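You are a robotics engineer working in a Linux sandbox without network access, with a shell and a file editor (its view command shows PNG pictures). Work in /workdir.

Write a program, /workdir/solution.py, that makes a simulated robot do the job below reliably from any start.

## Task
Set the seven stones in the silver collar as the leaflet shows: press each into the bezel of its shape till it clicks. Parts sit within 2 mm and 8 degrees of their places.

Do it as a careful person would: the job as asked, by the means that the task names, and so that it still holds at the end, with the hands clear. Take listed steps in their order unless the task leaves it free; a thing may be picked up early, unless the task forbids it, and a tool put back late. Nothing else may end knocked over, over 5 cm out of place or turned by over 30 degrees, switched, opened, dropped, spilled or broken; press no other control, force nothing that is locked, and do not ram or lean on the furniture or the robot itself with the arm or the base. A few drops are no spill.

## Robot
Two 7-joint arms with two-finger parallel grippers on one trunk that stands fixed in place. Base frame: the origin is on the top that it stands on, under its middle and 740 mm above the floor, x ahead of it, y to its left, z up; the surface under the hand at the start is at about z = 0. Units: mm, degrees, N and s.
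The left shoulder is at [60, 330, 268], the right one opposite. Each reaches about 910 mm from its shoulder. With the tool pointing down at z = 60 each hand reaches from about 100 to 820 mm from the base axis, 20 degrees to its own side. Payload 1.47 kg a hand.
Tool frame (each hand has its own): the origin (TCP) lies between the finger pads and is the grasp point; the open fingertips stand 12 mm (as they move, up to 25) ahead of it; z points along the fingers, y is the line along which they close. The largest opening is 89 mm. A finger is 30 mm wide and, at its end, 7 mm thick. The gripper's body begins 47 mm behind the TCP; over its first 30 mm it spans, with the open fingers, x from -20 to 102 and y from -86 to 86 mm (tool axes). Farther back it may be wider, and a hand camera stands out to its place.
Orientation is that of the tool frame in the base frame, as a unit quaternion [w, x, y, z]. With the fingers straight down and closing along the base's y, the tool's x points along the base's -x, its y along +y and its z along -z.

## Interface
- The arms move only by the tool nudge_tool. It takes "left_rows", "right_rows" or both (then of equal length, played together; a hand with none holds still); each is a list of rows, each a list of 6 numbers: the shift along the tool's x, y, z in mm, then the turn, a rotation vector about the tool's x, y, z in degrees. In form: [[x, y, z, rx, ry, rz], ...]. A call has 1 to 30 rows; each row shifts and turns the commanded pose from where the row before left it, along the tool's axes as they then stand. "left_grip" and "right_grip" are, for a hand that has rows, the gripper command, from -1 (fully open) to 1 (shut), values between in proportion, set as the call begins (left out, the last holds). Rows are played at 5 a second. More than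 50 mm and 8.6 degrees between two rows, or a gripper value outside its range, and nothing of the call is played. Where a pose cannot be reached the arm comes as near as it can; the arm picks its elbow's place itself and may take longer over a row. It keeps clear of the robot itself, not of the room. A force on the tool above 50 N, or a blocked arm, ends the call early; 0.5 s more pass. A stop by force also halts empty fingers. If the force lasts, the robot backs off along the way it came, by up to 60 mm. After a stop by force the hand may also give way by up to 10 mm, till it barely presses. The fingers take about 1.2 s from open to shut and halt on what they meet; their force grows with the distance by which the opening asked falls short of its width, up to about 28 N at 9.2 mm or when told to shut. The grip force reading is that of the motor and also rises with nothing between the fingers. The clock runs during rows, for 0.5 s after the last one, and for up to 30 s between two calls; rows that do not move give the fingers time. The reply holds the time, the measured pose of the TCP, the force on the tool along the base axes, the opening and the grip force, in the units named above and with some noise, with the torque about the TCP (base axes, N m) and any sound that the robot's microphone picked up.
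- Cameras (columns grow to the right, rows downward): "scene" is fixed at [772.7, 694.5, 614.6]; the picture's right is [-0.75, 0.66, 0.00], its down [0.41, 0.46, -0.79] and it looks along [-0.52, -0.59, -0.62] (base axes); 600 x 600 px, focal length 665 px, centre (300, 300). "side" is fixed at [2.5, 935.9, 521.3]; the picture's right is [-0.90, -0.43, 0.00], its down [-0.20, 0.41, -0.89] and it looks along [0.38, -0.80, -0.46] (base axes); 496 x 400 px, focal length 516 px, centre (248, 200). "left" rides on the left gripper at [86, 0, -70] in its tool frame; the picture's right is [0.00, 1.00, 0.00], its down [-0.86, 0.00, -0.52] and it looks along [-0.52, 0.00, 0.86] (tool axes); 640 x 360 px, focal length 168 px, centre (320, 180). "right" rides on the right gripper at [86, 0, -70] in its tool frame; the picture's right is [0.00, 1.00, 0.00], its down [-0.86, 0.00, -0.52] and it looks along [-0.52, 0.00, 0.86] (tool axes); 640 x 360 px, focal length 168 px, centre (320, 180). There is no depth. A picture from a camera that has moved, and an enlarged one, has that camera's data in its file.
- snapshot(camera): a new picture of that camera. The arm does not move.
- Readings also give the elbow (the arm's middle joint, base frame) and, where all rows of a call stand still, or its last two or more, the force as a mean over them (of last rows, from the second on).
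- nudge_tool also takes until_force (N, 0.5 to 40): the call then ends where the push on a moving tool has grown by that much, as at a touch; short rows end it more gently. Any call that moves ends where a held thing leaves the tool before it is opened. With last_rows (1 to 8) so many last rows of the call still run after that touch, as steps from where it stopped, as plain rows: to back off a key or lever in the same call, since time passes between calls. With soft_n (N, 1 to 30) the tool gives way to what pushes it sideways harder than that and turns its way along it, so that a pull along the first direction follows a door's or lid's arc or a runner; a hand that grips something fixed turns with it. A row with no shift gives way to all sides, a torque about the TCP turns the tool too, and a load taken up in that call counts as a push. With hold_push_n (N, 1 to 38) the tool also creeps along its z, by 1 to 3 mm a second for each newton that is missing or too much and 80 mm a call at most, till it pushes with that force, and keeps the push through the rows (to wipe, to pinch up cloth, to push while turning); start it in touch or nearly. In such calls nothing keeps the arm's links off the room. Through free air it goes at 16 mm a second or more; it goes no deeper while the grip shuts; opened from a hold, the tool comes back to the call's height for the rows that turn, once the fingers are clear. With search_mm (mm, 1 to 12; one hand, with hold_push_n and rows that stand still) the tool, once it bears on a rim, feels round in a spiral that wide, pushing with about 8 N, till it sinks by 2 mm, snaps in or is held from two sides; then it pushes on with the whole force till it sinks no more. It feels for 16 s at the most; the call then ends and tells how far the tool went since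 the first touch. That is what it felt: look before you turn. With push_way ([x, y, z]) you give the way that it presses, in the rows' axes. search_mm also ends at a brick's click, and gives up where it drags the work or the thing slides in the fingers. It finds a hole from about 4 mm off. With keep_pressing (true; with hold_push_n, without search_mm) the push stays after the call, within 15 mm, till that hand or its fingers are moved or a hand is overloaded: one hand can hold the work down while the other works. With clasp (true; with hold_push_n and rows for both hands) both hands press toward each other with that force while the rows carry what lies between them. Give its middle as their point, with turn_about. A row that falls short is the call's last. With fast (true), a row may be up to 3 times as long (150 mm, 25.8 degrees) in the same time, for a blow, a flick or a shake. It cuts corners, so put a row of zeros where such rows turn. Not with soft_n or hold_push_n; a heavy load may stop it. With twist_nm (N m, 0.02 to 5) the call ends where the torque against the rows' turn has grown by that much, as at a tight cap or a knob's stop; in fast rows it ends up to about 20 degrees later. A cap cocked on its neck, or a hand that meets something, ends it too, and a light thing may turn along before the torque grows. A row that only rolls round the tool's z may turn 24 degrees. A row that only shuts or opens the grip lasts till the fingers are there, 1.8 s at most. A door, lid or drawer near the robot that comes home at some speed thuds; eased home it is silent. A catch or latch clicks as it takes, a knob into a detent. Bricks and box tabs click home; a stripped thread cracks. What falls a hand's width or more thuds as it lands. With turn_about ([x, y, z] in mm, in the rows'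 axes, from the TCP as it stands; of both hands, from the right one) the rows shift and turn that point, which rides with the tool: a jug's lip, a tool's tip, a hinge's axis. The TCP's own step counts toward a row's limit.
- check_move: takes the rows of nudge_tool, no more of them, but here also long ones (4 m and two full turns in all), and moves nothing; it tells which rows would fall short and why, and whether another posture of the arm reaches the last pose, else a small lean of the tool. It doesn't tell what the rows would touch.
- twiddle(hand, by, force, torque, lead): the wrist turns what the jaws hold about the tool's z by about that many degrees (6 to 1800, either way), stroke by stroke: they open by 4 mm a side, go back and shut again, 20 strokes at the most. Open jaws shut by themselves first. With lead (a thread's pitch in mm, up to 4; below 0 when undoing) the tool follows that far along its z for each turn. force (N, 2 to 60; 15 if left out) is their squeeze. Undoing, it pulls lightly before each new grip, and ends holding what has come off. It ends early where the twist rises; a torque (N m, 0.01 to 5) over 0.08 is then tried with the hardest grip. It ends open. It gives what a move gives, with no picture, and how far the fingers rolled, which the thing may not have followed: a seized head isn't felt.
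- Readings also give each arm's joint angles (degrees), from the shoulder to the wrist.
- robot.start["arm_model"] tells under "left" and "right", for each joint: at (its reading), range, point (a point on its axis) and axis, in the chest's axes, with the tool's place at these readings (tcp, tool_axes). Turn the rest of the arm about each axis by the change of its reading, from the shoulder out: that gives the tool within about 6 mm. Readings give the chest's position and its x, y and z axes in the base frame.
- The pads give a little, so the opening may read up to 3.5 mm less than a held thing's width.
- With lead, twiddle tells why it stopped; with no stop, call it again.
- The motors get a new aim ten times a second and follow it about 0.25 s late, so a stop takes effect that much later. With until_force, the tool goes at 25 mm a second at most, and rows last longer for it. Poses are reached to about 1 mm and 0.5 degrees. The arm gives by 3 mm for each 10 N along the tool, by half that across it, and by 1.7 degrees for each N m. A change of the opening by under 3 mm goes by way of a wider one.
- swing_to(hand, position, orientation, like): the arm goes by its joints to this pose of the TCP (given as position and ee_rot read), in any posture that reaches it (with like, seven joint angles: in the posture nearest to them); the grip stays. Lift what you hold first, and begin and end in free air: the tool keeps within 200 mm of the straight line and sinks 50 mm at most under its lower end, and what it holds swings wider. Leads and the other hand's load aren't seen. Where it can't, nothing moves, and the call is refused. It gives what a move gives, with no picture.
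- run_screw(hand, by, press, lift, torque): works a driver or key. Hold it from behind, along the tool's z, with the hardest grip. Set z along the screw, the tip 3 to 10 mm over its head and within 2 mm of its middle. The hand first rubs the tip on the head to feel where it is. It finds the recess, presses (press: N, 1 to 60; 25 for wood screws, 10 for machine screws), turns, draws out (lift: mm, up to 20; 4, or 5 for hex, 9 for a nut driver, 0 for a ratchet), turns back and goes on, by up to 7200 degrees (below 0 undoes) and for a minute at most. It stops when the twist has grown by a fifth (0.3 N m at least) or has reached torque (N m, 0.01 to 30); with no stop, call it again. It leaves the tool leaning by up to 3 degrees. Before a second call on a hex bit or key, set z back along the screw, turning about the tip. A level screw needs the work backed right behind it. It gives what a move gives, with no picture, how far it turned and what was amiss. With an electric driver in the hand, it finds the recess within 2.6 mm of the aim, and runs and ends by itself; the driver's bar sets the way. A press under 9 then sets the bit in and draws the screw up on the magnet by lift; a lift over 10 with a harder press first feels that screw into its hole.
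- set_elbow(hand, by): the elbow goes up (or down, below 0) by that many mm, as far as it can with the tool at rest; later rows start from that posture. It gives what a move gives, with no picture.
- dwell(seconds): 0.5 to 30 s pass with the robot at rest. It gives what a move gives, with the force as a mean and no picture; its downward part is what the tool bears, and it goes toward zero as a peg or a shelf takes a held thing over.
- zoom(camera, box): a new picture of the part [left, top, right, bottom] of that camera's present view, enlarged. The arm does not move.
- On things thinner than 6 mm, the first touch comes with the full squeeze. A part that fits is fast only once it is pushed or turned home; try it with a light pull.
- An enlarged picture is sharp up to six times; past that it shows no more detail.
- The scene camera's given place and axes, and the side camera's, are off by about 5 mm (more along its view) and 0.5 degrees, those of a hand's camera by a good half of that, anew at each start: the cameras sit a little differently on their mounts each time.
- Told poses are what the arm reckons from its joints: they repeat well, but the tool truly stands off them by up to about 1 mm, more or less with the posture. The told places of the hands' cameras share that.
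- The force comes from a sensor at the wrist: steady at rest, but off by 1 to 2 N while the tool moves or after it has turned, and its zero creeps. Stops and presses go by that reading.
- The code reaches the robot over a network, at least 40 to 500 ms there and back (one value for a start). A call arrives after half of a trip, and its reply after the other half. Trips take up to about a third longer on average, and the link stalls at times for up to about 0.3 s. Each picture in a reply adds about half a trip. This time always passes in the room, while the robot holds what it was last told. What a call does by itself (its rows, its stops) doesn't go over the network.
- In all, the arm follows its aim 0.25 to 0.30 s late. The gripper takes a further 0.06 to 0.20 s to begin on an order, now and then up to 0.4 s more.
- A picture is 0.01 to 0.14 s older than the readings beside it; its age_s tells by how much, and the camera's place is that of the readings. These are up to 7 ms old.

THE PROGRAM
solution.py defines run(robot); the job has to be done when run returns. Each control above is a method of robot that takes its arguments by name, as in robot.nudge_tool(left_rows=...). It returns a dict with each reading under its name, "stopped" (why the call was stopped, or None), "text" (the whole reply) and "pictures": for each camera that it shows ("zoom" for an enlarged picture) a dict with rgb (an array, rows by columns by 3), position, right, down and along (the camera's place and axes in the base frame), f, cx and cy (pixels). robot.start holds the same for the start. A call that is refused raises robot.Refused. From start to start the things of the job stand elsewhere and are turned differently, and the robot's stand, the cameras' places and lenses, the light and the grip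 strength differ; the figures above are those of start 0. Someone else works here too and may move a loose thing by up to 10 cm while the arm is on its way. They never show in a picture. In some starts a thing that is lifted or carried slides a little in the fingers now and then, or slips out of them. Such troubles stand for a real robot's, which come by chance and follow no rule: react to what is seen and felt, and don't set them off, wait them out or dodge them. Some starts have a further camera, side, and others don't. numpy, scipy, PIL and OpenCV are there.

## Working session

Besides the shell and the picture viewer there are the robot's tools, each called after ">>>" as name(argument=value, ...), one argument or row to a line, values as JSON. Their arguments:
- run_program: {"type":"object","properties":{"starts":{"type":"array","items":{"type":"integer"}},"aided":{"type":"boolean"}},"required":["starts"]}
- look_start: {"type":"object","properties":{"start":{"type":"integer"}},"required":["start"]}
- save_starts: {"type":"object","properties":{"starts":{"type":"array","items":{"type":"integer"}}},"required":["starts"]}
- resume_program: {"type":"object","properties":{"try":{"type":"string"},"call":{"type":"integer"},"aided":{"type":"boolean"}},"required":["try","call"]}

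Start 0 reads:
time: 0.0
left_position: [357.6, 158.7, 330.1]
left_ee_rot: [0.0, 0.0, 1.0, 0.0]
left_ft_force: [0.0, 0.0, 0.0]
left_ft_torque: [0.0, 0.0, 0.0]
left_grip_width: 88.9
left_grasp_force: 0.1
left_joint angles: [61.6, -29.5, -24.2, 125.0, -11.8, 82.5, -138.2]
left_elbow: [30.1, 430.8, 547.0]
right_position: [418.8, -196.6, 279.9]
right_ee_rot: [0.0, -0.001, 1.0, 0.0]
right_ft_force: [0.0, 0.0, 0.0]
right_ft_torque: [0.0, 0.0, 0.0]
right_grip_width: 88.9
right_grasp_force: 0.1
right_joint angles: [80.4, -30.8, -49.1, 125.9, -23.4, 76.5, -138.7]
right_elbow: [79.0, -455.0, 537.0]
chest position: [0.0, -0.1, 267.9]
chest axes: [[1.0, 0.0004, 0.0], [-0.0004, 1.0, 0.0], [0.0, 0.0, 1.0]]
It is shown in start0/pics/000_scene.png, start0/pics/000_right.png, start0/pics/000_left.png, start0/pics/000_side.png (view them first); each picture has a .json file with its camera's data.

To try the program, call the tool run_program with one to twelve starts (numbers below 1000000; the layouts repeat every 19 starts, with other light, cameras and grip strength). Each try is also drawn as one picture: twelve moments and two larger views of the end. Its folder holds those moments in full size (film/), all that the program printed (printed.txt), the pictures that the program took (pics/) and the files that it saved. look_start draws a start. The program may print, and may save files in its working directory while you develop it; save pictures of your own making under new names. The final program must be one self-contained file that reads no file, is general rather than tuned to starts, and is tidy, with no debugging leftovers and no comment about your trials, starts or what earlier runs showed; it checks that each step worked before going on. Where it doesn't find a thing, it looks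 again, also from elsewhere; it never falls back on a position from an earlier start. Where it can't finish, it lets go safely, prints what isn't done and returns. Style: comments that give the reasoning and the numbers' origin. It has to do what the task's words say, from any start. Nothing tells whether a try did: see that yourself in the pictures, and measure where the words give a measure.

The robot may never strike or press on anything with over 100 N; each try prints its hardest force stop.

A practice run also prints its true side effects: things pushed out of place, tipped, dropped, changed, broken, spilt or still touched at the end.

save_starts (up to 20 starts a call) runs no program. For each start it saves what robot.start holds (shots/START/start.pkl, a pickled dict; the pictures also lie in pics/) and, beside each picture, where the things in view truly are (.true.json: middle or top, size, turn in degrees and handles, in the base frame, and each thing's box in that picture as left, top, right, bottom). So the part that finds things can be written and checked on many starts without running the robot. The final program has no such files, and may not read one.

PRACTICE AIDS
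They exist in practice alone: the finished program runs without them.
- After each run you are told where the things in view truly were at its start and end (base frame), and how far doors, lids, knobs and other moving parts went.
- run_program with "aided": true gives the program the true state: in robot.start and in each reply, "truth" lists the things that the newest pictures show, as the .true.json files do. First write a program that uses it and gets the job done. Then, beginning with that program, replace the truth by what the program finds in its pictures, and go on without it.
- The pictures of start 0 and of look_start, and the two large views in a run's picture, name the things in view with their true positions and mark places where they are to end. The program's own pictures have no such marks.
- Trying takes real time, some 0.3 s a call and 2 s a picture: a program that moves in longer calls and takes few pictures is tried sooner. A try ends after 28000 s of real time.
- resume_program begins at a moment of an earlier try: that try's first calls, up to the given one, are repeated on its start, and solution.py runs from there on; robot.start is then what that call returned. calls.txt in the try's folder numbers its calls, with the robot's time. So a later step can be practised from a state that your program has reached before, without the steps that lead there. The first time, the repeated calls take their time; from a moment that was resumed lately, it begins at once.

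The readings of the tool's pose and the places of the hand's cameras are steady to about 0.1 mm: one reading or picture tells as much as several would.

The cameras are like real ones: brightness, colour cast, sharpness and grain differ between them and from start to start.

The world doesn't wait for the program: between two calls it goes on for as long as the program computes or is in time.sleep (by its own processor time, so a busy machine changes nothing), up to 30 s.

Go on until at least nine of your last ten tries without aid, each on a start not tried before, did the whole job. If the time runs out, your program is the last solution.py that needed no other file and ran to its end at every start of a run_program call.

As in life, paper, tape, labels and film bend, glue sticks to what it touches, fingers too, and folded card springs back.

```bash
cd /workdir; ls -laR . | head -50; cat start0/pics/*.json; nproc; free -g
```

```text
.:
total 16
drwxr-xr-x  4 agent agent 4096 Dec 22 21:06 .
drwxr-xr-x 22 root  root  4096 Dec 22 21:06 ..
drwxr-xr-x  2 agent agent 4096 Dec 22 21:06 pics
drwxr-xr-x  3 agent agent 4096 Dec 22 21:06 start0

./pics:
total 8
drwxr-xr-x 2 agent agent 4096 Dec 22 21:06 .
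drwxr-xr-x 4 agent agent 4096 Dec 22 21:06 ..

./start0:
total 12
drwxr-xr-x 3 agent agent 4096 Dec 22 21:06 .
drwxr-xr-x 4 agent agent 4096 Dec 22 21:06 ..
drwxr-xr-x 2 agent agent 4096 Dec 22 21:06 pics

./start0/pics:
total 1376
drwxr-xr-x 2 agent agent   4096 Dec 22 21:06 .
drwxr-xr-x 3 agent agent   4096 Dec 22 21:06 ..
-rw-r--r-- 1 agent agent    192 Jan  1  1970 000_left.json
-rw-r--r-- 1 agent agent 323429 Jan  1  1970 000_left.png
-rw-r--r-- 1 agent agent    193 Jan  1  1970 000_right.json
-rw-r--r-- 1 agent agent 322466 Jan  1  1970 000_right.png
-rw-r--r-- 1 agent agent    195 Jan  1  1970 000_scene.json
-rw-r--r-- 1 agent agent 441429 Jan  1  1970 000_scene.png
-rw-r--r-- 1 agent agent    194 Jan  1  1970 000_side.json
-rw-r--r-- 1 agent agent 293101 Jan  1  1970 000_side.png
{"position": [271.4, 158.7, 399.1], "right": [-0.0018, 1.0, 0.0005], "down": [0.8549, 0.0013, 0.5188], "along": [0.5188, 0.0014, -0.8549], "f": 168.5, "cx": 320.0, "cy": 180.0, "age_s": 0.047}{"position": [333.2, -196.8, 349.3], "right": [-0.0025, 1.0, 0.0017], "down": [0.8546, 0.0012, 0.5194], "along": [0.5194, 0.0028, -0.8546], "f": 168.5, "cx": 320.0, "cy": 180.0, "age_s": 0.026}{"position": [772.7, 694.5, 614.6], "right": [-0.7515, 0.6597, 0.0], "down": [0.4068, 0.4634, -0.7872], "along": [-0.5194, -0.5916, -0.6167], "f": 665.1, "cx": 300.0, "cy": 300.0, "age_s": 0.085}{"position": [2.5, 935.9, 521.3], "right": [-0.9016, -0.4326, 0.0], "down": [-0.1987, 0.4142, -0.8882], "along": [0.3842, -0.8008, -0.4594], "f": 515.8, "cx": 248.0, "cy": 200.0, "age_s": 0.072}2
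               total        used        free      shared  buff/cache   available
Mem:               3           0           3           0           0           3
Swap:              0           0           0
```

View /workdir/start0/pics/000_scene.png

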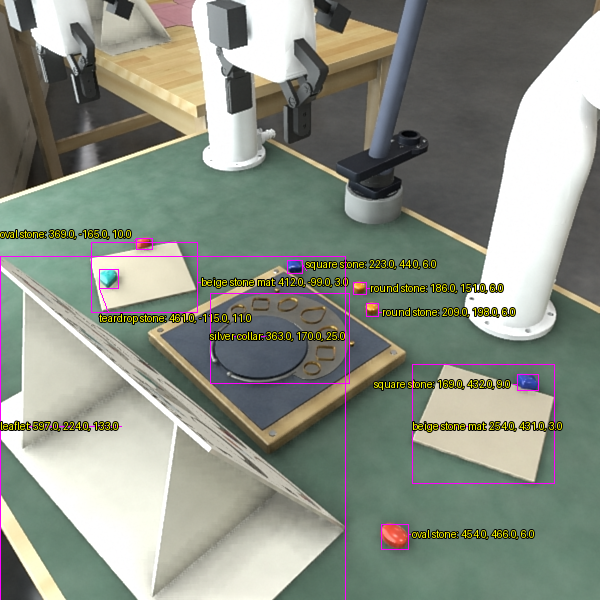

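View /workdir/start0/pics/000_right.png

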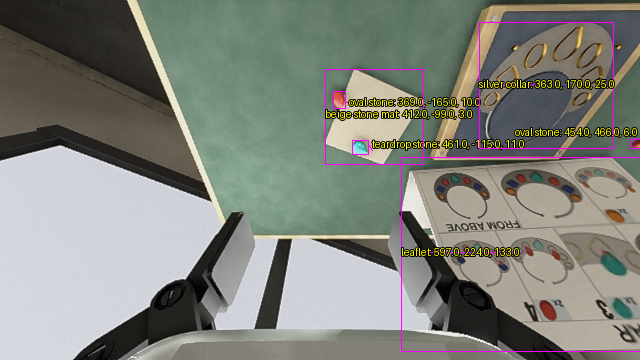

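View /workdir/start0/pics/000_left.png

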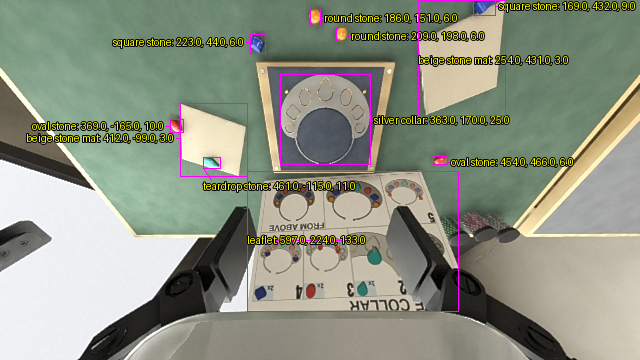

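View /workdir/start0/pics/000_side.png

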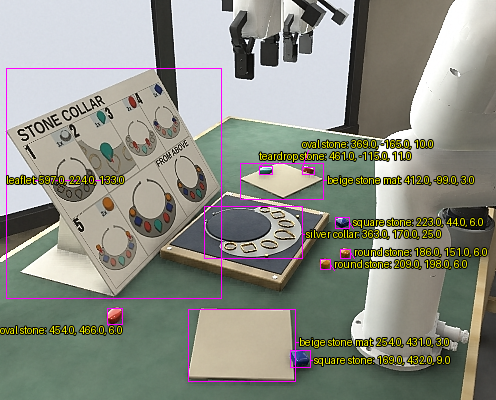

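>>> save_starts(
  starts=[0,1,2,3,4,5,6,7,8,9,10,11,12,13,14,15,16,17,18],
)

```text
shots/0: start.pkl, pics/000_scene.true.json, pics/000_right.true.json, pics/000_left.true.json, pics/000_side.true.json
shots/1: start.pkl, pics/000_scene.true.json, pics/000_right.true.json, pics/000_left.true.json, pics/000_side.true.json
shots/2: start.pkl, pics/000_scene.true.json, pics/000_right.true.json, pics/000_left.true.json, pics/000_side.true.json
shots/3: start.pkl, pics/000_scene.true.json, pics/000_right.true.json, pics/000_left.true.json, pics/000_side.true.json
shots/4: start.pkl, pics/000_scene.true.json, pics/000_right.true.json, pics/000_left.true.json, pics/000_side.true.json
shots/5: start.pkl, pics/000_scene.true.json, pics/000_right.true.json, pics/000_left.true.json, pics/000_side.true.json
shots/6: start.pkl, pics/000_scene.true.json, pics/000_right.true.json, pics/000_left.true.json, pics/000_side.true.json
shots/7: start.pkl, pics/000_scene.true.json, pics/000_right.true.json, pics/000_left.true.json, pics/000_side.true.json
shots/8: start.pkl, pics/000_scene.true.json, pics/000_right.true.json, pics/000_left.true.json, pics/000_side.true.json
shots/9: start.pkl, pics/000_scene.true.json, pics/000_right.true.json, pics/000_left.true.json, pics/000_side.true.json
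shots/10: start.pkl, pics/000_scene.true.json, pics/000_right.true.json, pics/000_left.true.json, pics/000_side.true.json
shots/11: start.pkl, pics/000_scene.true.json, pics/000_right.true.json, pics/000_left.true.json, pics/000_side.true.json
shots/12: start.pkl, pics/000_scene.true.json, pics/000_right.true.json, pics/000_left.true.json, pics/000_side.true.json
shots/13: start.pkl, pics/000_scene.true.json, pics/000_right.true.json, pics/000_left.true.json, pics/000_side.true.json
shots/14: start.pkl, pics/000_scene.true.json, pics/000_right.true.json, pics/000_left.true.json, pics/000_side.true.json
shots/15: start.pkl, pics/000_scene.true.json, pics/000_right.true.json, pics/000_left.true.json, pics/000_side.true.json
shots/16: start.pkl, pics/000_scene.true.json, pics/000_right.true.json, pics/000_left.true.json, pics/000_side.true.json
shots/17: start.pkl, pics/000_scene.true.json, pics/000_right.true.json, pics/000_left.true.json, pics/000_side.true.json
shots/18: start.pkl, pics/000_scene.true.json, pics/000_right.true.json, pics/000_left.true.json, pics/000_side.true.json
```

```bash
cd /workdir; ls shots/0 shots/0/pics; cat shots/0/pics/000_scene.true.json; python3 -c "
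import pickle
s=pickle.load(open('shots/0/start.pkl','rb'))
for k,v in s.items():
    if k=='pictures':
        for c,p in v.items(): print(c,{a:(b.shape if a=='rgb' else b) for a,b in p.items()})
    else: print(k,repr(v))
"; python3 -c "import cv2,scipy,numpy,sys;print(cv2.__version__,scipy.__version__,numpy.__version__,sys.version)"; pip list 2>/dev/null
```

```text
shots/0:
pics
start.pkl

shots/0/pics:
000_left.json
000_left.png
000_left.true.json
000_right.json
000_right.png
000_right.true.json
000_scene.json
000_scene.png
000_scene.true.json
000_side.json
000_side.png
000_side.true.json
{"time_s": 0.0, "things": [{"name": "teardrop stone", "centre": [461.0, -115.0, 11.0], "size": [27.0, 37.0, 13.0], "yaw": 149.0, "tilt": 0, "foot_top_z": [5.0, 18.0], "box": [99, 269, 118, 288]}, {"name": "oval stone", "centre": [454.0, 466.0, 6.0], "size": [20.0, 28.0, 13.0], "yaw": -167.0, "tilt": 0, "foot_top_z": [0.0, 13.0], "box": [381, 524, 408, 549]}, {"name": "oval stone", "centre": [369.0, -165.0, 10.0], "size": [20.0, 28.0, 13.0], "yaw": 110.0, "tilt": 19, "foot_top_z": [-2.0, 21.0], "box": [136, 238, 152, 249]}, {"name": "square stone", "centre": [169.0, 432.0, 9.0], "size": [27.0, 27.0, 13.0], "yaw": 1.0, "tilt": 15, "foot_top_z": [-1.0, 20.0], "box": [517, 374, 538, 390]}, {"name": "square stone", "centre": [223.0, 44.0, 6.0], "size": [27.0, 27.0, 13.0], "yaw": -77.0, "tilt": 0, "foot_top_z": [0.0, 13.0], "box": [287, 260, 302, 273]}, {"name": "round stone", "centre": [209.0, 198.0, 6.0], "size": [18.0, 18.0, 13.0], "yaw": -171.0, "tilt": 0, "foot_top_z": [0.0, 13.0], "box": [366, 303, 378, 316]}, {"name": "round stone", "centre": [186.0, 151.0, 6.0], "size": [18.0, 18.0, 13.0], "yaw": 50.0, "tilt": 0, "foot_top_z": [0.0, 13.0], "box": [353, 282, 366, 294]}, {"name":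 "beige stone mat", "centre": [412.0, -99.0, 3.0], "size": [140.0, 140.0, 5.0], "yaw": -111.0, "tilt": 0, "foot_top_z": [0.0, 5.0], "box": [91, 242, 197, 312]}, {"name": "silver collar", "centre": [363.0, 170.0, 25.0], "size": [191.0, 185.0, 7.0], "yaw": -90.0, "tilt": 0, "foot_top_z": [21.0, 28.0], "box": [210, 293, 349, 383]}, {"name": "leaflet", "centre": [597.0, 224.0, 133.0], "size": [420.0, 193.0, 265.0], "yaw": -86.0, "tilt": 0, "foot_top_z": [0.0, 265.0], "box": [0, 256, 345, 600]}, {"name": "beige stone mat", "centre": [254.0, 431.0, 3.0], "size": [140.0, 140.0, 5.0], "yaw": -66.0, "tilt": 0, "foot_top_z": [0.0, 5.0], "box": [412, 364, 554, 483]}]}stopped None
text 'time: 0.0\nleft_position: [357.6, 158.7, 330.1]\nleft_ee_rot: [0.0, 0.0, 1.0, 0.0]\nleft_ft_force: [0.0, 0.0, 0.0]\nleft_ft_torque: [0.0, 0.0, 0.0]\nleft_grip_width: 88.9\nleft_grasp_force: 0.1\nleft_joint angles: [61.6, -29.5, -24.2, 125.0, -11.8, 82.5, -138.2]\nleft_elbow: [30.1, 430.8, 547.0]\nright_position: [418.8, -196.6, 279.9]\nright_ee_rot: [0.0, -0.001, 1.0, 0.0]\nright_ft_force: [0.0, 0.0, 0.0]\nright_ft_torque: [0.0, 0.0, 0.0]\nright_grip_width: 88.9\nright_grasp_force: 0.1\nright_joint angles: [80.4, -30.8, -49.1, 125.9, -23.4, 76.5, -138.7]\nright_elbow: [79.0, -455.0, 537.0]\nchest position: [0.0, -0.1, 267.9]\nchest axes: [[1.0, 0.0004, 0.0], [-0.0004, 1.0, 0.0], [0.0, 0.0, 1.0]]'
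time 0.0
left_position [357.6, 158.7, 330.1]
left_ee_rot [0.0, 0.0, 1.0, 0.0]
left_ft_force [0.0, 0.0, 0.0]
left_ft_torque [0.0, 0.0, 0.0]
left_grip_width 88.9
left_grasp_force 0.1
left_joint angles [61.6, -29.5, -24.2, 125.0, -11.8, 82.5, -138.2]
left_elbow [30.1, 430.8, 547.0]
right_position [418.8, -196.6, 279.9]
right_ee_rot [0.0, -0.001, 1.0, 0.0]
right_ft_force [0.0, 0.0, 0.0]
right_ft_torque [0.0, 0.0, 0.0]
right_grip_width 88.9
right_grasp_force 0.1
right_joint angles [80.4, -30.8, -49.1, 125.9, -23.4, 76.5, -138.7]
right_elbow [79.0, -455.0, 537.0]
chest position [0.0, -0.1, 267.9]
chest axes [[1.0, 0.0004, 0.0], [-0.0004, 1.0, 0.0], [0.0, 0.0, 1.0]]
scene {'position': array([772.7, 694.5, 614.6]), 'right': array([-0.7515,  0.6597,  0.    ]), 'down': array([ 0.4068,  0.4634, -0.7872]), 'along': array([-0.5194, -0.5916, -0.6167]), 'f': 665.1, 'cx': 300.0, 'cy': 300.0, 'age_s': 0.085, 'rgb': (600, 600, 3)}
right {'position': array([ 333.2, -196.8,  349.3]), 'right': array([-0.0025,  1.    ,  0.0017]), 'down': array([0.8546, 0.0012, 0.5194]), 'along': array([ 0.5194,  0.0028, -0.8546]), 'f': 168.5, 'cx': 320.0, 'cy': 180.0, 'age_s': 0.026, 'rgb': (360, 640, 3)}
left {'position': array([271.4, 158.7, 399.1]), 'right': array([-1.8e-03,  1.0e+00,  5.0e-04]), 'down': array([0.8549, 0.0013, 0.5188]), 'along': array([ 0.5188,  0.0014, -0.8549]), 'f': 168.5, 'cx': 320.0, 'cy': 180.0, 'age_s': 0.047, 'rgb': (360, 640, 3)}
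side {'position': array([  2.5, 935.9, 521.3]), 'right': array([-0.9016, -0.4326,  0.    ]), 'down': array([-0.1987,  0.4142, -0.8882]), 'along': array([ 0.3842, -0.8008, -0.4594]), 'f': 515.8, 'cx': 248.0, 'cy': 200.0, 'age_s': 0.072, 'rgb': (400, 496, 3)}
arm_model {'left': {'at': [61.65, -29.51, -24.24, 124.99, -11.75, 82.45, -138.19], 'range': [[-175.0, 175.0], [-116.0, 118.0], [-175.0, 175.0], [-3.0, 181.0], [-175.0, 175.0], [-95.0, 178.0], [-175.0, 175.0]], 'point': [[60.0, 330.0, 0.0], [60.0, 330.0, 0.0], [-8.5, 457.0, 255.0], [30.2, 430.6, 278.6], [301.2, 209.3, 308.9], [301.2, 209.3, 308.9], [357.9, 158.6, 211.9]], 'axis': [[0.0, 0.0, -1.0], [0.8801, 0.4749, 0.0], [0.2339, -0.4335, -0.8703], [0.6329, 0.7474, -0.2022], [-0.7388, 0.661, 0.1311], [0.6668, 0.7453, -0.0003], [0.0, 0.0004, 1.0]], 'slides': [False, False, False, False, False, False, False], 'tcp': [357.9, 158.6, 62.1], 'tool_axes': [[-1.0, 0.0001, 0.0], [0.0001, 1.0, -0.0004], [0.0, -0.0004, -1.0]]}, 'right': {'at': [80.35, -30.8, -49.06, 125.95, -23.43, 76.5, -138.65], 'range': [[-175.0, 175.0], [-116.0, 118.0], [-175.0, 175.0], [-3.0, 181.0], [-175.0, 175.0], [-95.0, 178.0], [-175.0, 175.0]], 'point': [[60.0, -330.0, 0.0], [60.0, -330.0, 0.0], [34.9, -477.9, 251.7], [78.9, -455.4, 269.3], [361.6, -247.4, 258.8], [361.6, -247.4, 258.8], [418.7, -197.0, 161.9]], 'axis': [[0.0, 0.0, 1.0], [-0.9859, 0.1675, 0.0], [-0.0858, -0.5049, 0.8589], [-0.5373, 0.7494, 0.3868], [0.7296, 0.6431, -0.2326], [-0.6612, 0.7502, 0.0001], [0.0006, 0.0007, -1.0]], 'slides': [False, False, False, False, False, False, False], 'tcp': [418.8, -196.9, 12.1], 'tool_axes': [[-1.0, -0.0008, -0.0006], [-0.0008, 1.0, 0.0007], [0.0006, 0.0007, -1.0]]}}
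4.12.0 1.16.1 2.3.5 3.13.15 (main, Aug  5 2026, 12:25:43) [GCC 15.3.0]
```

```bash
cd /workdir; mkdir -p dev; cat > dev/list.py <<'E'
import pickle,json,glob
for s in range(19):
    st=pickle.load(open(f'shots/{s}/start.pkl','rb'))
    th={}
    for f in glob.glob(f'shots/{s}/pics/*.true.json'):
        cam=f.split('_')[-1].split('.')[0]
        for t in json.load(open(f))['things']:
            th.setdefault((t['name'],tuple(t['centre'])),[t,[]])[1].append(cam[:2])
    print('start',s,st['left_position'],st['right_position'],st['pictures']['scene']['position'],st['pictures']['scene']['f'],st['pictures']['left']['f'],st['chest position'])
    for k in sorted(th):
        t,c=th[k]
        print('   ',t['name'][:14].ljust(14),[int(x) for x in t['centre']],[int(x) for x in t['size']],int(t['yaw']),t['tilt'],''.join(x[0] if x!='sc' else 'C' for x in sorted(c)))
E
python3 dev/list.py
```

```text
start 0 [357.6, 158.7, 330.1] [418.8, -196.6, 279.9] [772.7 694.5 614.6] 665.1 168.5 [0.0, -0.1, 267.9]
    beige stone ma [254, 431, 3] [140, 140, 5] -66 0 lrCs
    beige stone ma [412, -99, 3] [140, 140, 5] -111 0 lrCs
    leaflet        [597, 224, 133] [420, 193, 265] -86 0 lrCs
    oval stone     [369, -165, 10] [20, 28, 13] 110 19 lrCs
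    oval stone     [454, 466, 6] [20, 28, 13] -167 0 lrCs
    round stone    [186, 151, 6] [18, 18, 13] 50 0 lrCs
    round stone    [209, 198, 6] [18, 18, 13] -171 0 lrCs
    silver collar  [363, 170, 25] [191, 185, 7] -90 0 lrCs
    square stone   [169, 432, 9] [27, 27, 13] 1 15 lrCs
    square stone   [223, 44, 6] [27, 27, 13] -77 0 lrCs
    teardrop stone [461, -115, 11] [27, 37, 13] 149 0 lrCs
start 1 [383.8, -77.4, 326.2] [410.9, -491.8, 292.4] [559.5 582.2 646.7] 685.5 168.5 [-0.1, 0.0, 267.9]
    beige stone ma [240, -265, 3] [140, 140, 5] -90 0 lrCs
    leaflet        [494, 77, 133] [420, 193, 265] -85 0 lrCs
    oval stone     [343, 257, 6] [20, 28, 13] -119 0 lrCs
    oval stone     [403, -244, 6] [20, 28, 13] 134 0 lrCs
    round stone    [233, 219, 11] [18, 18, 13] -56 0 lrCs
    round stone    [315, 176, 9] [18, 18, 13] 34 27 lrCs
    silver collar  [263, -30, 25] [191, 185, 7] -90 0 lrCs
    square stone   [56, -173, 6] [27, 27, 13] 52 0 lrCs
    square stone   [115, 240, 6] [27, 27, 13] 159 0 lrCs
    teardrop stone [237, -420, 6] [27, 37, 13] -162 0 lrCs
start 2 [368.1, 134.0, 353.9] [359.8, -153.6, 363.2] [-177.3 -364.9  786.4] 768.5 168.5 [0.1, -0.1, 268.2]
    beige stone ma [193, -120, 3] [140, 140, 5] -58 0 lrCs
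    beige stone ma [290, 355, 3] [140, 140, 5] -90 0 lrCs
    leaflet        [580, 189, 133] [420, 193, 265] -90 0 lrCs
    oval stone     [104, 192, 6] [20, 28, 13] -17 0 lrCs
    oval stone     [285, -149, 10] [20, 28, 13] 52 21 lrCs
    round stone    [157, 329, 6] [18, 18, 13] 81 0 lrCs
    round stone    [189, 169, 6] [18, 18, 13] 112 0 lrCs
    silver collar  [313, 120, 25] [191, 185, 7] -90 0 lrCs
    square stone   [153, 237, 6] [27, 27, 13] -55 0 lrCs
    square stone   [265, -96, 10] [27, 27, 13] 33 19 lrCs
    teardrop stone [201, -63, 11] [27, 37, 13] -12 0 lrCs
start 3 [384.8, 73.0, 350.4] [364.1, -285.4, 328.7] [-165.  -428.   839.7] 719.9 168.5 [-0.0, -0.2, 268.1]
    beige stone ma [338, 195, 3] [140, 140, 5] -92 0 lrCs
    beige stone ma [340, -265, 3] [140, 140, 5] -90 0 lrCs
    leaflet        [610, 16, 133] [420, 193, 265] -95 0 lrCs
    oval stone     [225, -130, 6] [20, 28, 13] 91 0 lrCs
    oval stone     [331, 117, 9] [20, 28, 13] -66 18 lrCs
    round stone    [131, 133, 6] [18, 18, 13] -39 0 lrCs
    round stone    [215, 283, 6] [18, 18, 13] 165 0 lrCs
    silver collar  [363, -30, 25] [191, 185, 7] -90 0 lrCs
    square stone   [196, -195, 6] [27, 27, 13] 118 0 lrCs
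    square stone   [381, 316, 6] [27, 27, 13] 53 0 lrCs
    teardrop stone [485, -258, 6] [27, 37, 13] 9 0 lrCs
start 4 [388.8, 48.2, 287.8] [453.6, -319.0, 258.7] [ 75.8 707.5 729.1] 703.4 168.5 [0.0, -0.0, 268.0]
    beige stone ma [260, 244, 3] [140, 140, 5] -98 0 lrCs
    beige stone ma [340, -265, 3] [140, 140, 5] -90 0 lrCs
    leaflet        [629, -44, 133] [420, 193, 265] -89 0 lrCs
    oval stone     [149, -76, 6] [20, 28, 13] -108 0 lrCs
    oval stone     [229, -102, 6] [20, 28, 13] -157 0 lrCs
    round stone    [219, 291, 11] [18, 18, 13] -91 0 lrCs
    round stone    [427, 175, 6] [18, 18, 13] 128 0 lrCs
    silver collar  [363, -30, 25] [191, 185, 7] -90 0 lrCs
    square stone   [372, 130, 6] [27, 27, 13] 34 0 lrCs
    square stone   [481, -319, 6] [27, 27, 13] -151 0 lrCs
    teardrop stone [129, -139, 6] [27, 37, 13] -151 0 lrCs
start 5 [398.9, 235.5, 284.9] [366.4, -137.7, 326.7] [ 205.4 -643.2  671.1] 702.5 168.5 [0.0, -0.0, 268.0]
    beige stone ma [336, -173, 3] [140, 140, 5] -87 0 lrCs
    beige stone ma [446, 310, 3] [140, 140, 5] -119 0 lrCs
    green stock tu [681, 470, 35] [56, 56, 70] -90 0 lrCs
    leaflet        [630, -36, 133] [420, 193, 265] -89 0 lrCs
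    oval stone     [461, -137, 6] [20, 28, 13] -130 0 lrCs
    oval stone     [490, 323, 11] [20, 28, 13] 104 0 lrCs
    round stone    [361, 315, 9] [18, 18, 13] 130 22 lrCs
    round stone    [372, 447, 6] [18, 18, 13] -143 0 lrCs
    silver collar  [363, 70, 25] [191, 185, 7] -90 0 lrCs
    square stone   [150, 217, 6] [27, 27, 13] 100 0 lrCs
    square stone   [337, -127, 11] [27, 27, 13] -33 0 lrCs
    teardrop stone [166, -27, 6] [27, 37, 13] -24 0 lrCs
start 6 [381.5, 89.5, 363.2] [354.3, -298.9, 320.5] [-152.1 -477.4  873.1] 750.2 168.5 [0.1, -0.1, 267.9]
    beige stone ma [340, 255, 3] [140, 140, 5] -90 0 lrCs
    beige stone ma [359, -206, 3] [140, 140, 5] -93 0 lrCs
    leaflet        [612, 54, 133] [420, 193, 265] -84 0 lrCs
    oval stone     [139, -146, 6] [20, 28, 13] -40 0 lrCs
    oval stone     [169, 54, 6] [20, 28, 13] 155 0 lrCs
    round stone    [202, 133, 6] [18, 18, 13] 13 0 lrCs
    round stone    [446, 271, 6] [18, 18, 13] 93 0 lrCs
    silver collar  [363, 20, 25] [191, 185, 7] -90 0 lrCs
    square stone   [412, -350, 6] [27, 27, 13] 17 0 lrCs
    square stone   [453, 218, 6] [27, 27, 13] -53 0 lrCs
    teardrop stone [316, -231, 11] [27, 37, 13] 132 0 lrCs
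start 7 [386.3, 63.5, 293.7] [412.1, -339.8, 279.8] [877.1 293.9 746.9] 537.5 168.5 [-0.1, 0.3, 268.0]
    beige stone ma [236, 188, 3] [140, 140, 5] -86 0 lrCs
    beige stone ma [340, -265, 3] [140, 140, 5] -90 0 lrCs
    leaflet        [597, -107, 133] [420, 193, 265] -88 0 lrCs
    oval stone     [171, -229, 6] [20, 28, 13] 18 0 lrCs
    oval stone     [385, 205, 6] [20, 28, 13] -149 0 lrCs
    round stone    [218, 30, 6] [18, 18, 13] -72 0 lrCs
    round stone    [428, 278, 6] [18, 18, 13] 30 0 lrCs
    silver collar  [363, -30, 25] [191, 185, 7] -90 0 lrCs
    square stone   [157, 236, 10] [27, 27, 13] 169 19 lrCs
    square stone   [159, -45, 6] [27, 27, 13] 161 0 lrCs
    teardrop stone [491, -360, 6] [27, 37, 13] 42 0 lrCs
start 8 [374.0, 272.9, 358.6] [388.1, -52.8, 334.6] [ 144.4 -566.7  690.3] 824.2 168.5 [0.1, 0.2, 268.1]
    beige stone ma [340, -165, 3] [140, 140, 5] -90 0 lrCs
    beige stone ma [383, 300, 3] [140, 140, 5] -113 0 lrCs
    leaflet        [592, -20, 133] [420, 193, 265] -90 0 lrCs
    oval stone     [335, 312, 11] [20, 28, 13] -164 0 lrCs
    oval stone     [456, -154, 6] [20, 28, 13] 90 0 lrCs
    round stone    [437, 263, 11] [18, 18, 13] 114 0 lrCs
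    round stone    [453, 310, 11] [18, 18, 13] 137 0 lrCs
    silver collar  [363, 70, 25] [191, 185, 7] -90 0 lrCs
    square stone   [179, 163, 6] [27, 27, 13] 74 0 lrCs
    square stone   [381, -73, 6] [27, 27, 13] 172 0 lrCs
    teardrop stone [254, 222, 6] [27, 37, 13] 141 0 lrCs
start 9 [462.5, 19.2, 284.8] [382.7, -376.2, 320.7] [456.5 648.1 650. ] 636.6 168.5 [-0.1, 0.0, 268.1]
    beige stone ma [202, -244, 3] [140, 140, 5] -96 0 lrCs
    beige stone ma [295, 222, 3] [140, 140, 5] -90 0 lrCs
    leaflet        [572, 5, 133] [420, 193, 265] -91 0 lrCs
    oval stone     [351, 301, 9] [20, 28, 13] -84 18 lrCs
    oval stone     [361, -335, 6] [20, 28, 13] 147 0 lrCs
    round stone    [151, 131, 6] [18, 18, 13] 135 0 lrCs
    round stone    [410, 188, 6] [18, 18, 13] 47 0 lrCs
    silver collar  [313, -30, 25] [191, 185, 7] -90 0 lrCs
    square stone   [326, -201, 6] [27, 27, 13] -89 0 lrCs
    square stone   [359, 204, 11] [27, 27, 13] -107 0 lrCs
    teardrop stone [149, -181, 11] [27, 37, 13] -20 0 lrCs
start 10 [384.4, 72.0, 294.4] [343.3, -189.0, 349.4] [ 53.9 762.8 624.4] 663.2 168.5 [0.1, -0.0, 267.9]
    beige stone ma [246, 296, 3] [140, 140, 5] -77 0 lrCs
    beige stone ma [296, -149, 3] [140, 140, 5] -80 0 lrCs
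    leaflet        [621, 100, 133] [420, 193, 265] -89 0 lrCs
    oval stone     [164, 344, 11] [20, 28, 13] 98 0 lrCs
    oval stone     [427, -89, 6] [20, 28, 13] 37 0 lrCs
    round stone    [371, 369, 6] [18, 18, 13] -92 0 lrCs
    round stone    [454, 223, 6] [18, 18, 13] 175 0 lrCs
    silver collar  [363, 70, 25] [191, 185, 7] -90 0 lrCs
    square stone   [240, 235, 11] [27, 27, 13] -83 0 lrCs
    square stone   [257, -217, 11] [27, 27, 13] -102 0 lrCs
    teardrop stone [425, -260, 6] [27, 37, 13] 144 0 lrCs
start 11 [373.9, 117.1, 346.4] [394.0, -243.5, 273.6] [-189.9 -543.4 1153.8] 824.2 168.5 [-0.1, -0.1, 267.9]
    beige stone ma [274, -117, 3] [140, 140, 5] -77 0 lrCs
    beige stone ma [341, 370, 3] [140, 140, 5] -86 0 lrCs
    leaflet        [603, 133, 133] [420, 193, 265] -92 0 lrCs
    oval stone     [387, 501, 6] [20, 28, 13] 79 0 lrCs
    oval stone     [402, -175, 6] [20, 28, 13] -82 0 lrCs
    round stone    [228, 140, 6] [18, 18, 13] -112 0 lrCs
    round stone    [456, 291, 6] [18, 18, 13] 65 0 lrCs
    silver collar  [363, 120, 25] [191, 185, 7] -90 0 lrCs
    square stone   [162, 13, 6] [27, 27, 13] -102 0 lrCs
    square stone   [312, 306, 11] [27, 27, 13] 101 0 lrCs
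    teardrop stone [260, -199, 10] [27, 37, 13] -37 17 lrCs
start 12 [353.8, 167.7, 346.6] [343.6, -187.7, 362.1] [926.6 157.5 709.6] 576.8 168.5 [-0.0, 0.1, 268.1]
    beige stone ma [300, 283, 3] [140, 140, 5] -98 0 lrCs
    beige stone ma [305, -207, 3] [140, 140, 5] -63 0 lrCs
    leaflet        [612, 90, 133] [420, 193, 265] -90 0 lrCs
    oval stone     [281, 216, 11] [20, 28, 13] -59 0 lrCs
    oval stone     [394, -246, 10] [20, 28, 13] 111 24 lrCs
    round stone    [246, 338, 11] [18, 18, 13] -152 0 lrCs
    round stone    [422, 276, 6] [18, 18, 13] -121 0 lrCs
    silver collar  [363, 70, 25] [191, 185, 7] -90 0 lrCs
    square stone   [203, 43, 6] [27, 27, 13] 24 0 lrCs
    square stone   [236, 412, 6] [27, 27, 13] -84 0 lrCs
    teardrop stone [444, -158, 6] [27, 37, 13] 164 0 lrCs
start 13 [432.5, 164.5, 279.9] [427.9, -177.5, 285.1] [427.4 816.2 636.4] 687.8 168.5 [0.1, -0.0, 268.1]
    beige stone ma [337, 240, 3] [140, 140, 5] -97 0 lrCs
    beige stone ma [356, -254, 3] [140, 140, 5] -82 0 lrCs
    green stock tu [681, 420, 35] [56, 56, 70] -90 0 lrCs
    leaflet        [612, 40, 133] [420, 193, 265] -87 0 lrCs
    oval stone     [332, -334, 10] [20, 28, 13] -43 22 lrCs
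    oval stone     [379, 354, 6] [20, 28, 13] -107 0 lrCs
    round stone    [392, 277, 11] [18, 18, 13] -70 0 lrCs
    round stone    [449, 345, 6] [18, 18, 13] -81 0 lrCs
    silver collar  [363, 20, 25] [191, 185, 7] -90 0 lrCs
    square stone   [302, 394, 6] [27, 27, 13] 110 0 lrCs
    square stone   [562, -252, 6] [27, 27, 13] 58 0 lrCs
    teardrop stone [192, 61, 6] [27, 37, 13] 94 0 lrCs
start 14 [390.9, -22.9, 360.7] [68.6, -730.4, 320.9] [-203.2  247.5  926.1] 632.5 168.5 [-0.1, -0.0, 267.9]
    beige stone ma [156, 116, 3] [140, 140, 5] -76 0 lrCs
    leaflet        [580, -68, 133] [420, 193, 265] -92 0 lrCs
    oval stone     [200, 190, 11] [20, 28, 13] -163 0 lrCs
    oval stone     [230, -366, 10] [20, 28, 13] 179 25 lrCs
    round stone    [124, 106, 11] [18, 18, 13] 132 0 lrCs
    round stone    [316, 210, 6] [18, 18, 13] 131 0 lrCs
    silver collar  [313, -80, 25] [191, 185, 7] -90 0 lrCs
    square stone   [125, 188, 10] [27, 27, 13] 175 16 lrCs
    square stone   [277, -376, 11] [27, 27, 13] -103 0 lrCs
    teardrop stone [290, -275, 11] [27, 37, 13] 88 0 lrCs
start 15 [455.0, 84.8, 275.5] [354.0, -298.0, 331.0] [ -66.2 -535.9  755.8] 719.6 168.5 [0.1, -0.0, 268.1]
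    beige stone ma [214, -259, 3] [140, 140, 5] -106 0 lrCs
    beige stone ma [363, 231, 3] [140, 140, 5] -109 0 lrCs
    green stock tu [681, 370, 35] [56, 56, 70] -90 0 lrCs
    leaflet        [623, -9, 133] [420, 193, 265] -92 0 lrCs
    oval stone     [208, -61, 6] [20, 28, 13] -11 0 lrCs
    oval stone     [216, 213, 6] [20, 28, 13] 86 0 lrCs
    round stone    [206, 173, 6] [18, 18, 13] -97 0 lrCs
    round stone    [424, 236, 11] [18, 18, 13] -165 0 lrCs
    silver collar  [363, -30, 25] [191, 185, 7] -90 0 lrCs
    square stone   [287, -277, 10] [27, 27, 13] 57 18 lrCs
    square stone   [482, 202, 6] [27, 27, 13] 115 0 lrCs
    teardrop stone [405, -235, 6] [27, 37, 13] 45 0 lrCs
start 16 [430.5, 169.8, 285.9] [413.5, -208.2, 303.6] [ 34.  804.1 641.9] 585.4 168.5 [-0.0, -0.1, 267.9]
    beige stone ma [310, -157, 3] [140, 140, 5] -82 0 lrCs
    beige stone ma [344, 328, 3] [140, 140, 5] -89 0 lrCs
    leaflet        [607, 62, 133] [420, 193, 265] -96 0 lrCs
    oval stone     [381, 344, 11] [20, 28, 13] -74 0 lrCs
    oval stone     [445, -181, 6] [20, 28, 13] -166 0 lrCs
    round stone    [161, 272, 6] [18, 18, 13] 65 0 lrCs
    round stone    [338, 396, 11] [18, 18, 13] -8 0 lrCs
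    silver collar  [363, 70, 25] [191, 185, 7] -90 0 lrCs
    square stone   [295, -221, 11] [27, 27, 13] 56 0 lrCs
    square stone   [500, 342, 6] [27, 27, 13] -94 0 lrCs
    teardrop stone [315, -80, 10] [27, 37, 13] -156 13 lrCs
start 17 [358.7, 157.0, 362.2] [429.5, -172.0, 296.9] [1587.   665.3  368.6] 787.5 168.5 [-0.1, -0.1, 268.0]
    beige stone ma [291, -44, 3] [140, 140, 5] -170 0 lrCs
    leaflet        [614, -243, 133] [420, 193, 265] -175 0 lrCs
    oval stone     [346, 204, 6] [20, 28, 13] -16 0 lrCs
    oval stone     [729, -83, 6] [20, 28, 13] 177 0 lrCs
    round stone    [727, 168, 6] [18, 18, 13] 173 0 lrCs
    round stone    [800, -13, 11] [18, 18, 13] -88 0 lrCs
    silver collar  [520, -13, 25] [191, 185, 7] 180 0 lrCs
    square stone   [227, -122, 9] [27, 27, 13] 57 21 lrCs
    square stone   [467, 131, 6] [27, 27, 13] -64 0 lrCs
    teardrop stone [190, 146, 6] [27, 37, 13] -20 0 lrCs
start 18 [463.0, 18.9, 363.9] [484.7, -411.7, 317.8] [ 332.  -837.3  658.7] 699.2 168.5 [-0.1, -0.0, 268.0]
    beige stone ma [305, -243, 3] [140, 140, 5] -102 0 lrCs
    beige stone ma [357, 180, 3] [140, 140, 5] -93 0 lrCs
    leaflet        [603, -128, 133] [420, 193, 265] -97 0 lrCs
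    oval stone     [208, 284, 6] [20, 28, 13] 6 0 lrCs
    oval stone     [334, -385, 6] [20, 28, 13] 69 0 lrCs
    round stone    [122, 214, 6] [18, 18, 13] -146 0 lrCs
    round stone    [350, 184, 11] [18, 18, 13] 124 0 lrCs
    silver collar  [363, -30, 25] [191, 185, 7] -90 0 lrCs
    square stone   [368, -182, 11] [27, 27, 13] -177 26 lrCs
    square stone   [417, 240, 11] [27, 27, 13] -39 0 lrCs
    teardrop stone [438, -283, 6] [27, 37, 13] 110 0 lrCs
```

```bash
cd /workdir; python3 -c "
from PIL import Image
ims=[Image.open(f'shots/{s}/pics/000_scene.png').resize((400,400)) for s in range(19)]
W=Image.new('RGB',(2000,1600))
for i,m in enumerate(ims): W.paste(m,((i%5)*400,(i//5)*400))
W.save('dev/all_scene.png')
"
```

```text
(no output)
```

View /workdir/dev/all_scene.png

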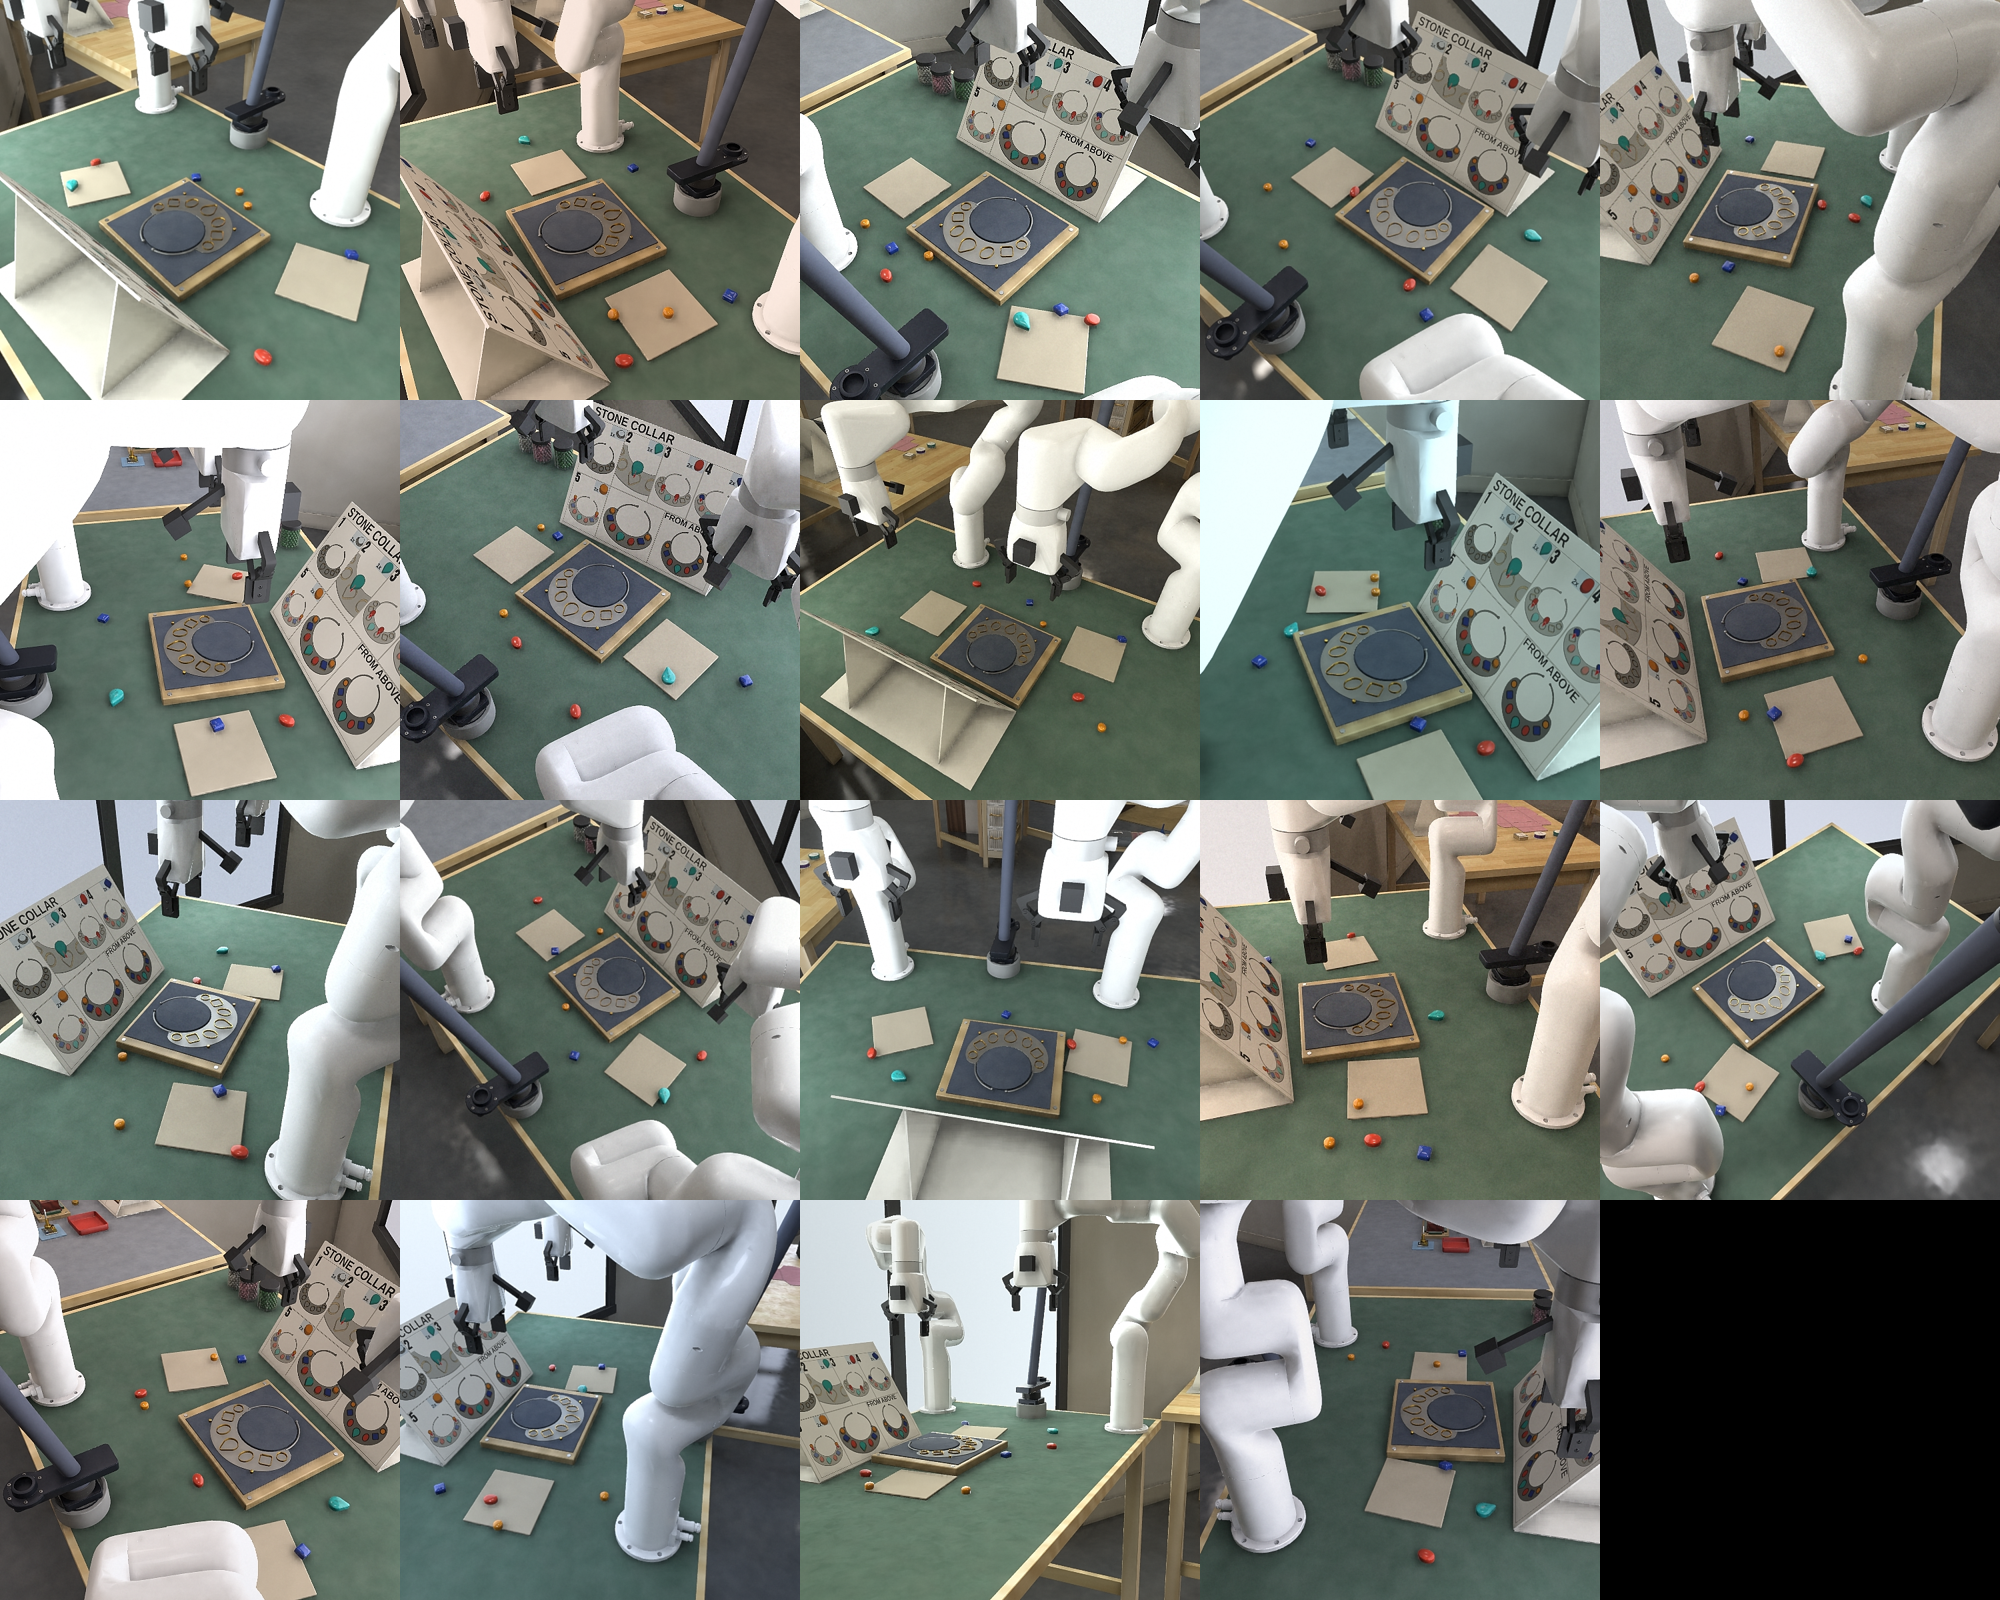

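```bash
cd /workdir; cat > solution.py <<'E'
import numpy as np, pickle
from scipy.spatial.transform import Rotation as Rot
def pose(r,h):
    q=r[h+'_ee_rot']; return np.array(r[h+'_position'],float),Rot.from_quat([q[1],q[2],q[3],q[0]]).as_matrix()
def goto(robot,r,h,p1,R1,**k):
    p,R=pose(r,h)
    rv=Rot.from_matrix(R.T@R1).as_rotvec()
    n=int(max(1,np.ceil(np.linalg.norm(p1-p)/40),np.ceil(np.degrees(np.linalg.norm(rv))/8)))
    rows=[]
    for i in range(n):
        Ri=R@Rot.from_rotvec(rv*i/n).as_matrix()
        rows.append(list(Ri.T@(p1-p)/n)+list(np.degrees(rv)/n))
    rows=[[float(x) for x in r] for r in rows]
    return robot.nudge_tool(**{h+'_rows':rows},**k)
D=np.diag([-1.,1,-1])
def run(robot):
    r=robot.start
    z=robot.zoom(camera='side',box=[0,60,230,290]); print(z.keys(), z['text'])
    robot.zoom(camera='side',box=[20,100,135,215])
    robot.zoom(camera='side',box=[100,70,215,185])
    robot.zoom(camera='side',box=[70,170,185,285])
    r=goto(robot,r,'left',np.array([350,170,110.]),D); print(r['text'],r.keys(),r['pictures'].keys()); print(r.get('truth'))
    robot.snapshot(camera='left')
    z=robot.zoom(camera='left',box=[220,20,420,220]); print({k:(v.shape if k=='rgb' else v) for k,v in z['pictures']['zoom'].items()})
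    r=goto(robot,r,'left',np.array([400,200,230.]),Rot.from_euler('y',-30,degrees=True).as_matrix()@D); print(r['text'])
    robot.zoom(camera='left',box=[160,60,480,300])
    r=goto(robot,r,'left',np.array([220,170,150.]),D); print(r['text'])
    r=goto(robot,r,'left',np.array([220,170,50.]),D); print(r['text'])
    robot.zoom(camera='left',box=[260,90,380,210])
E
```

```text
(no output)
```

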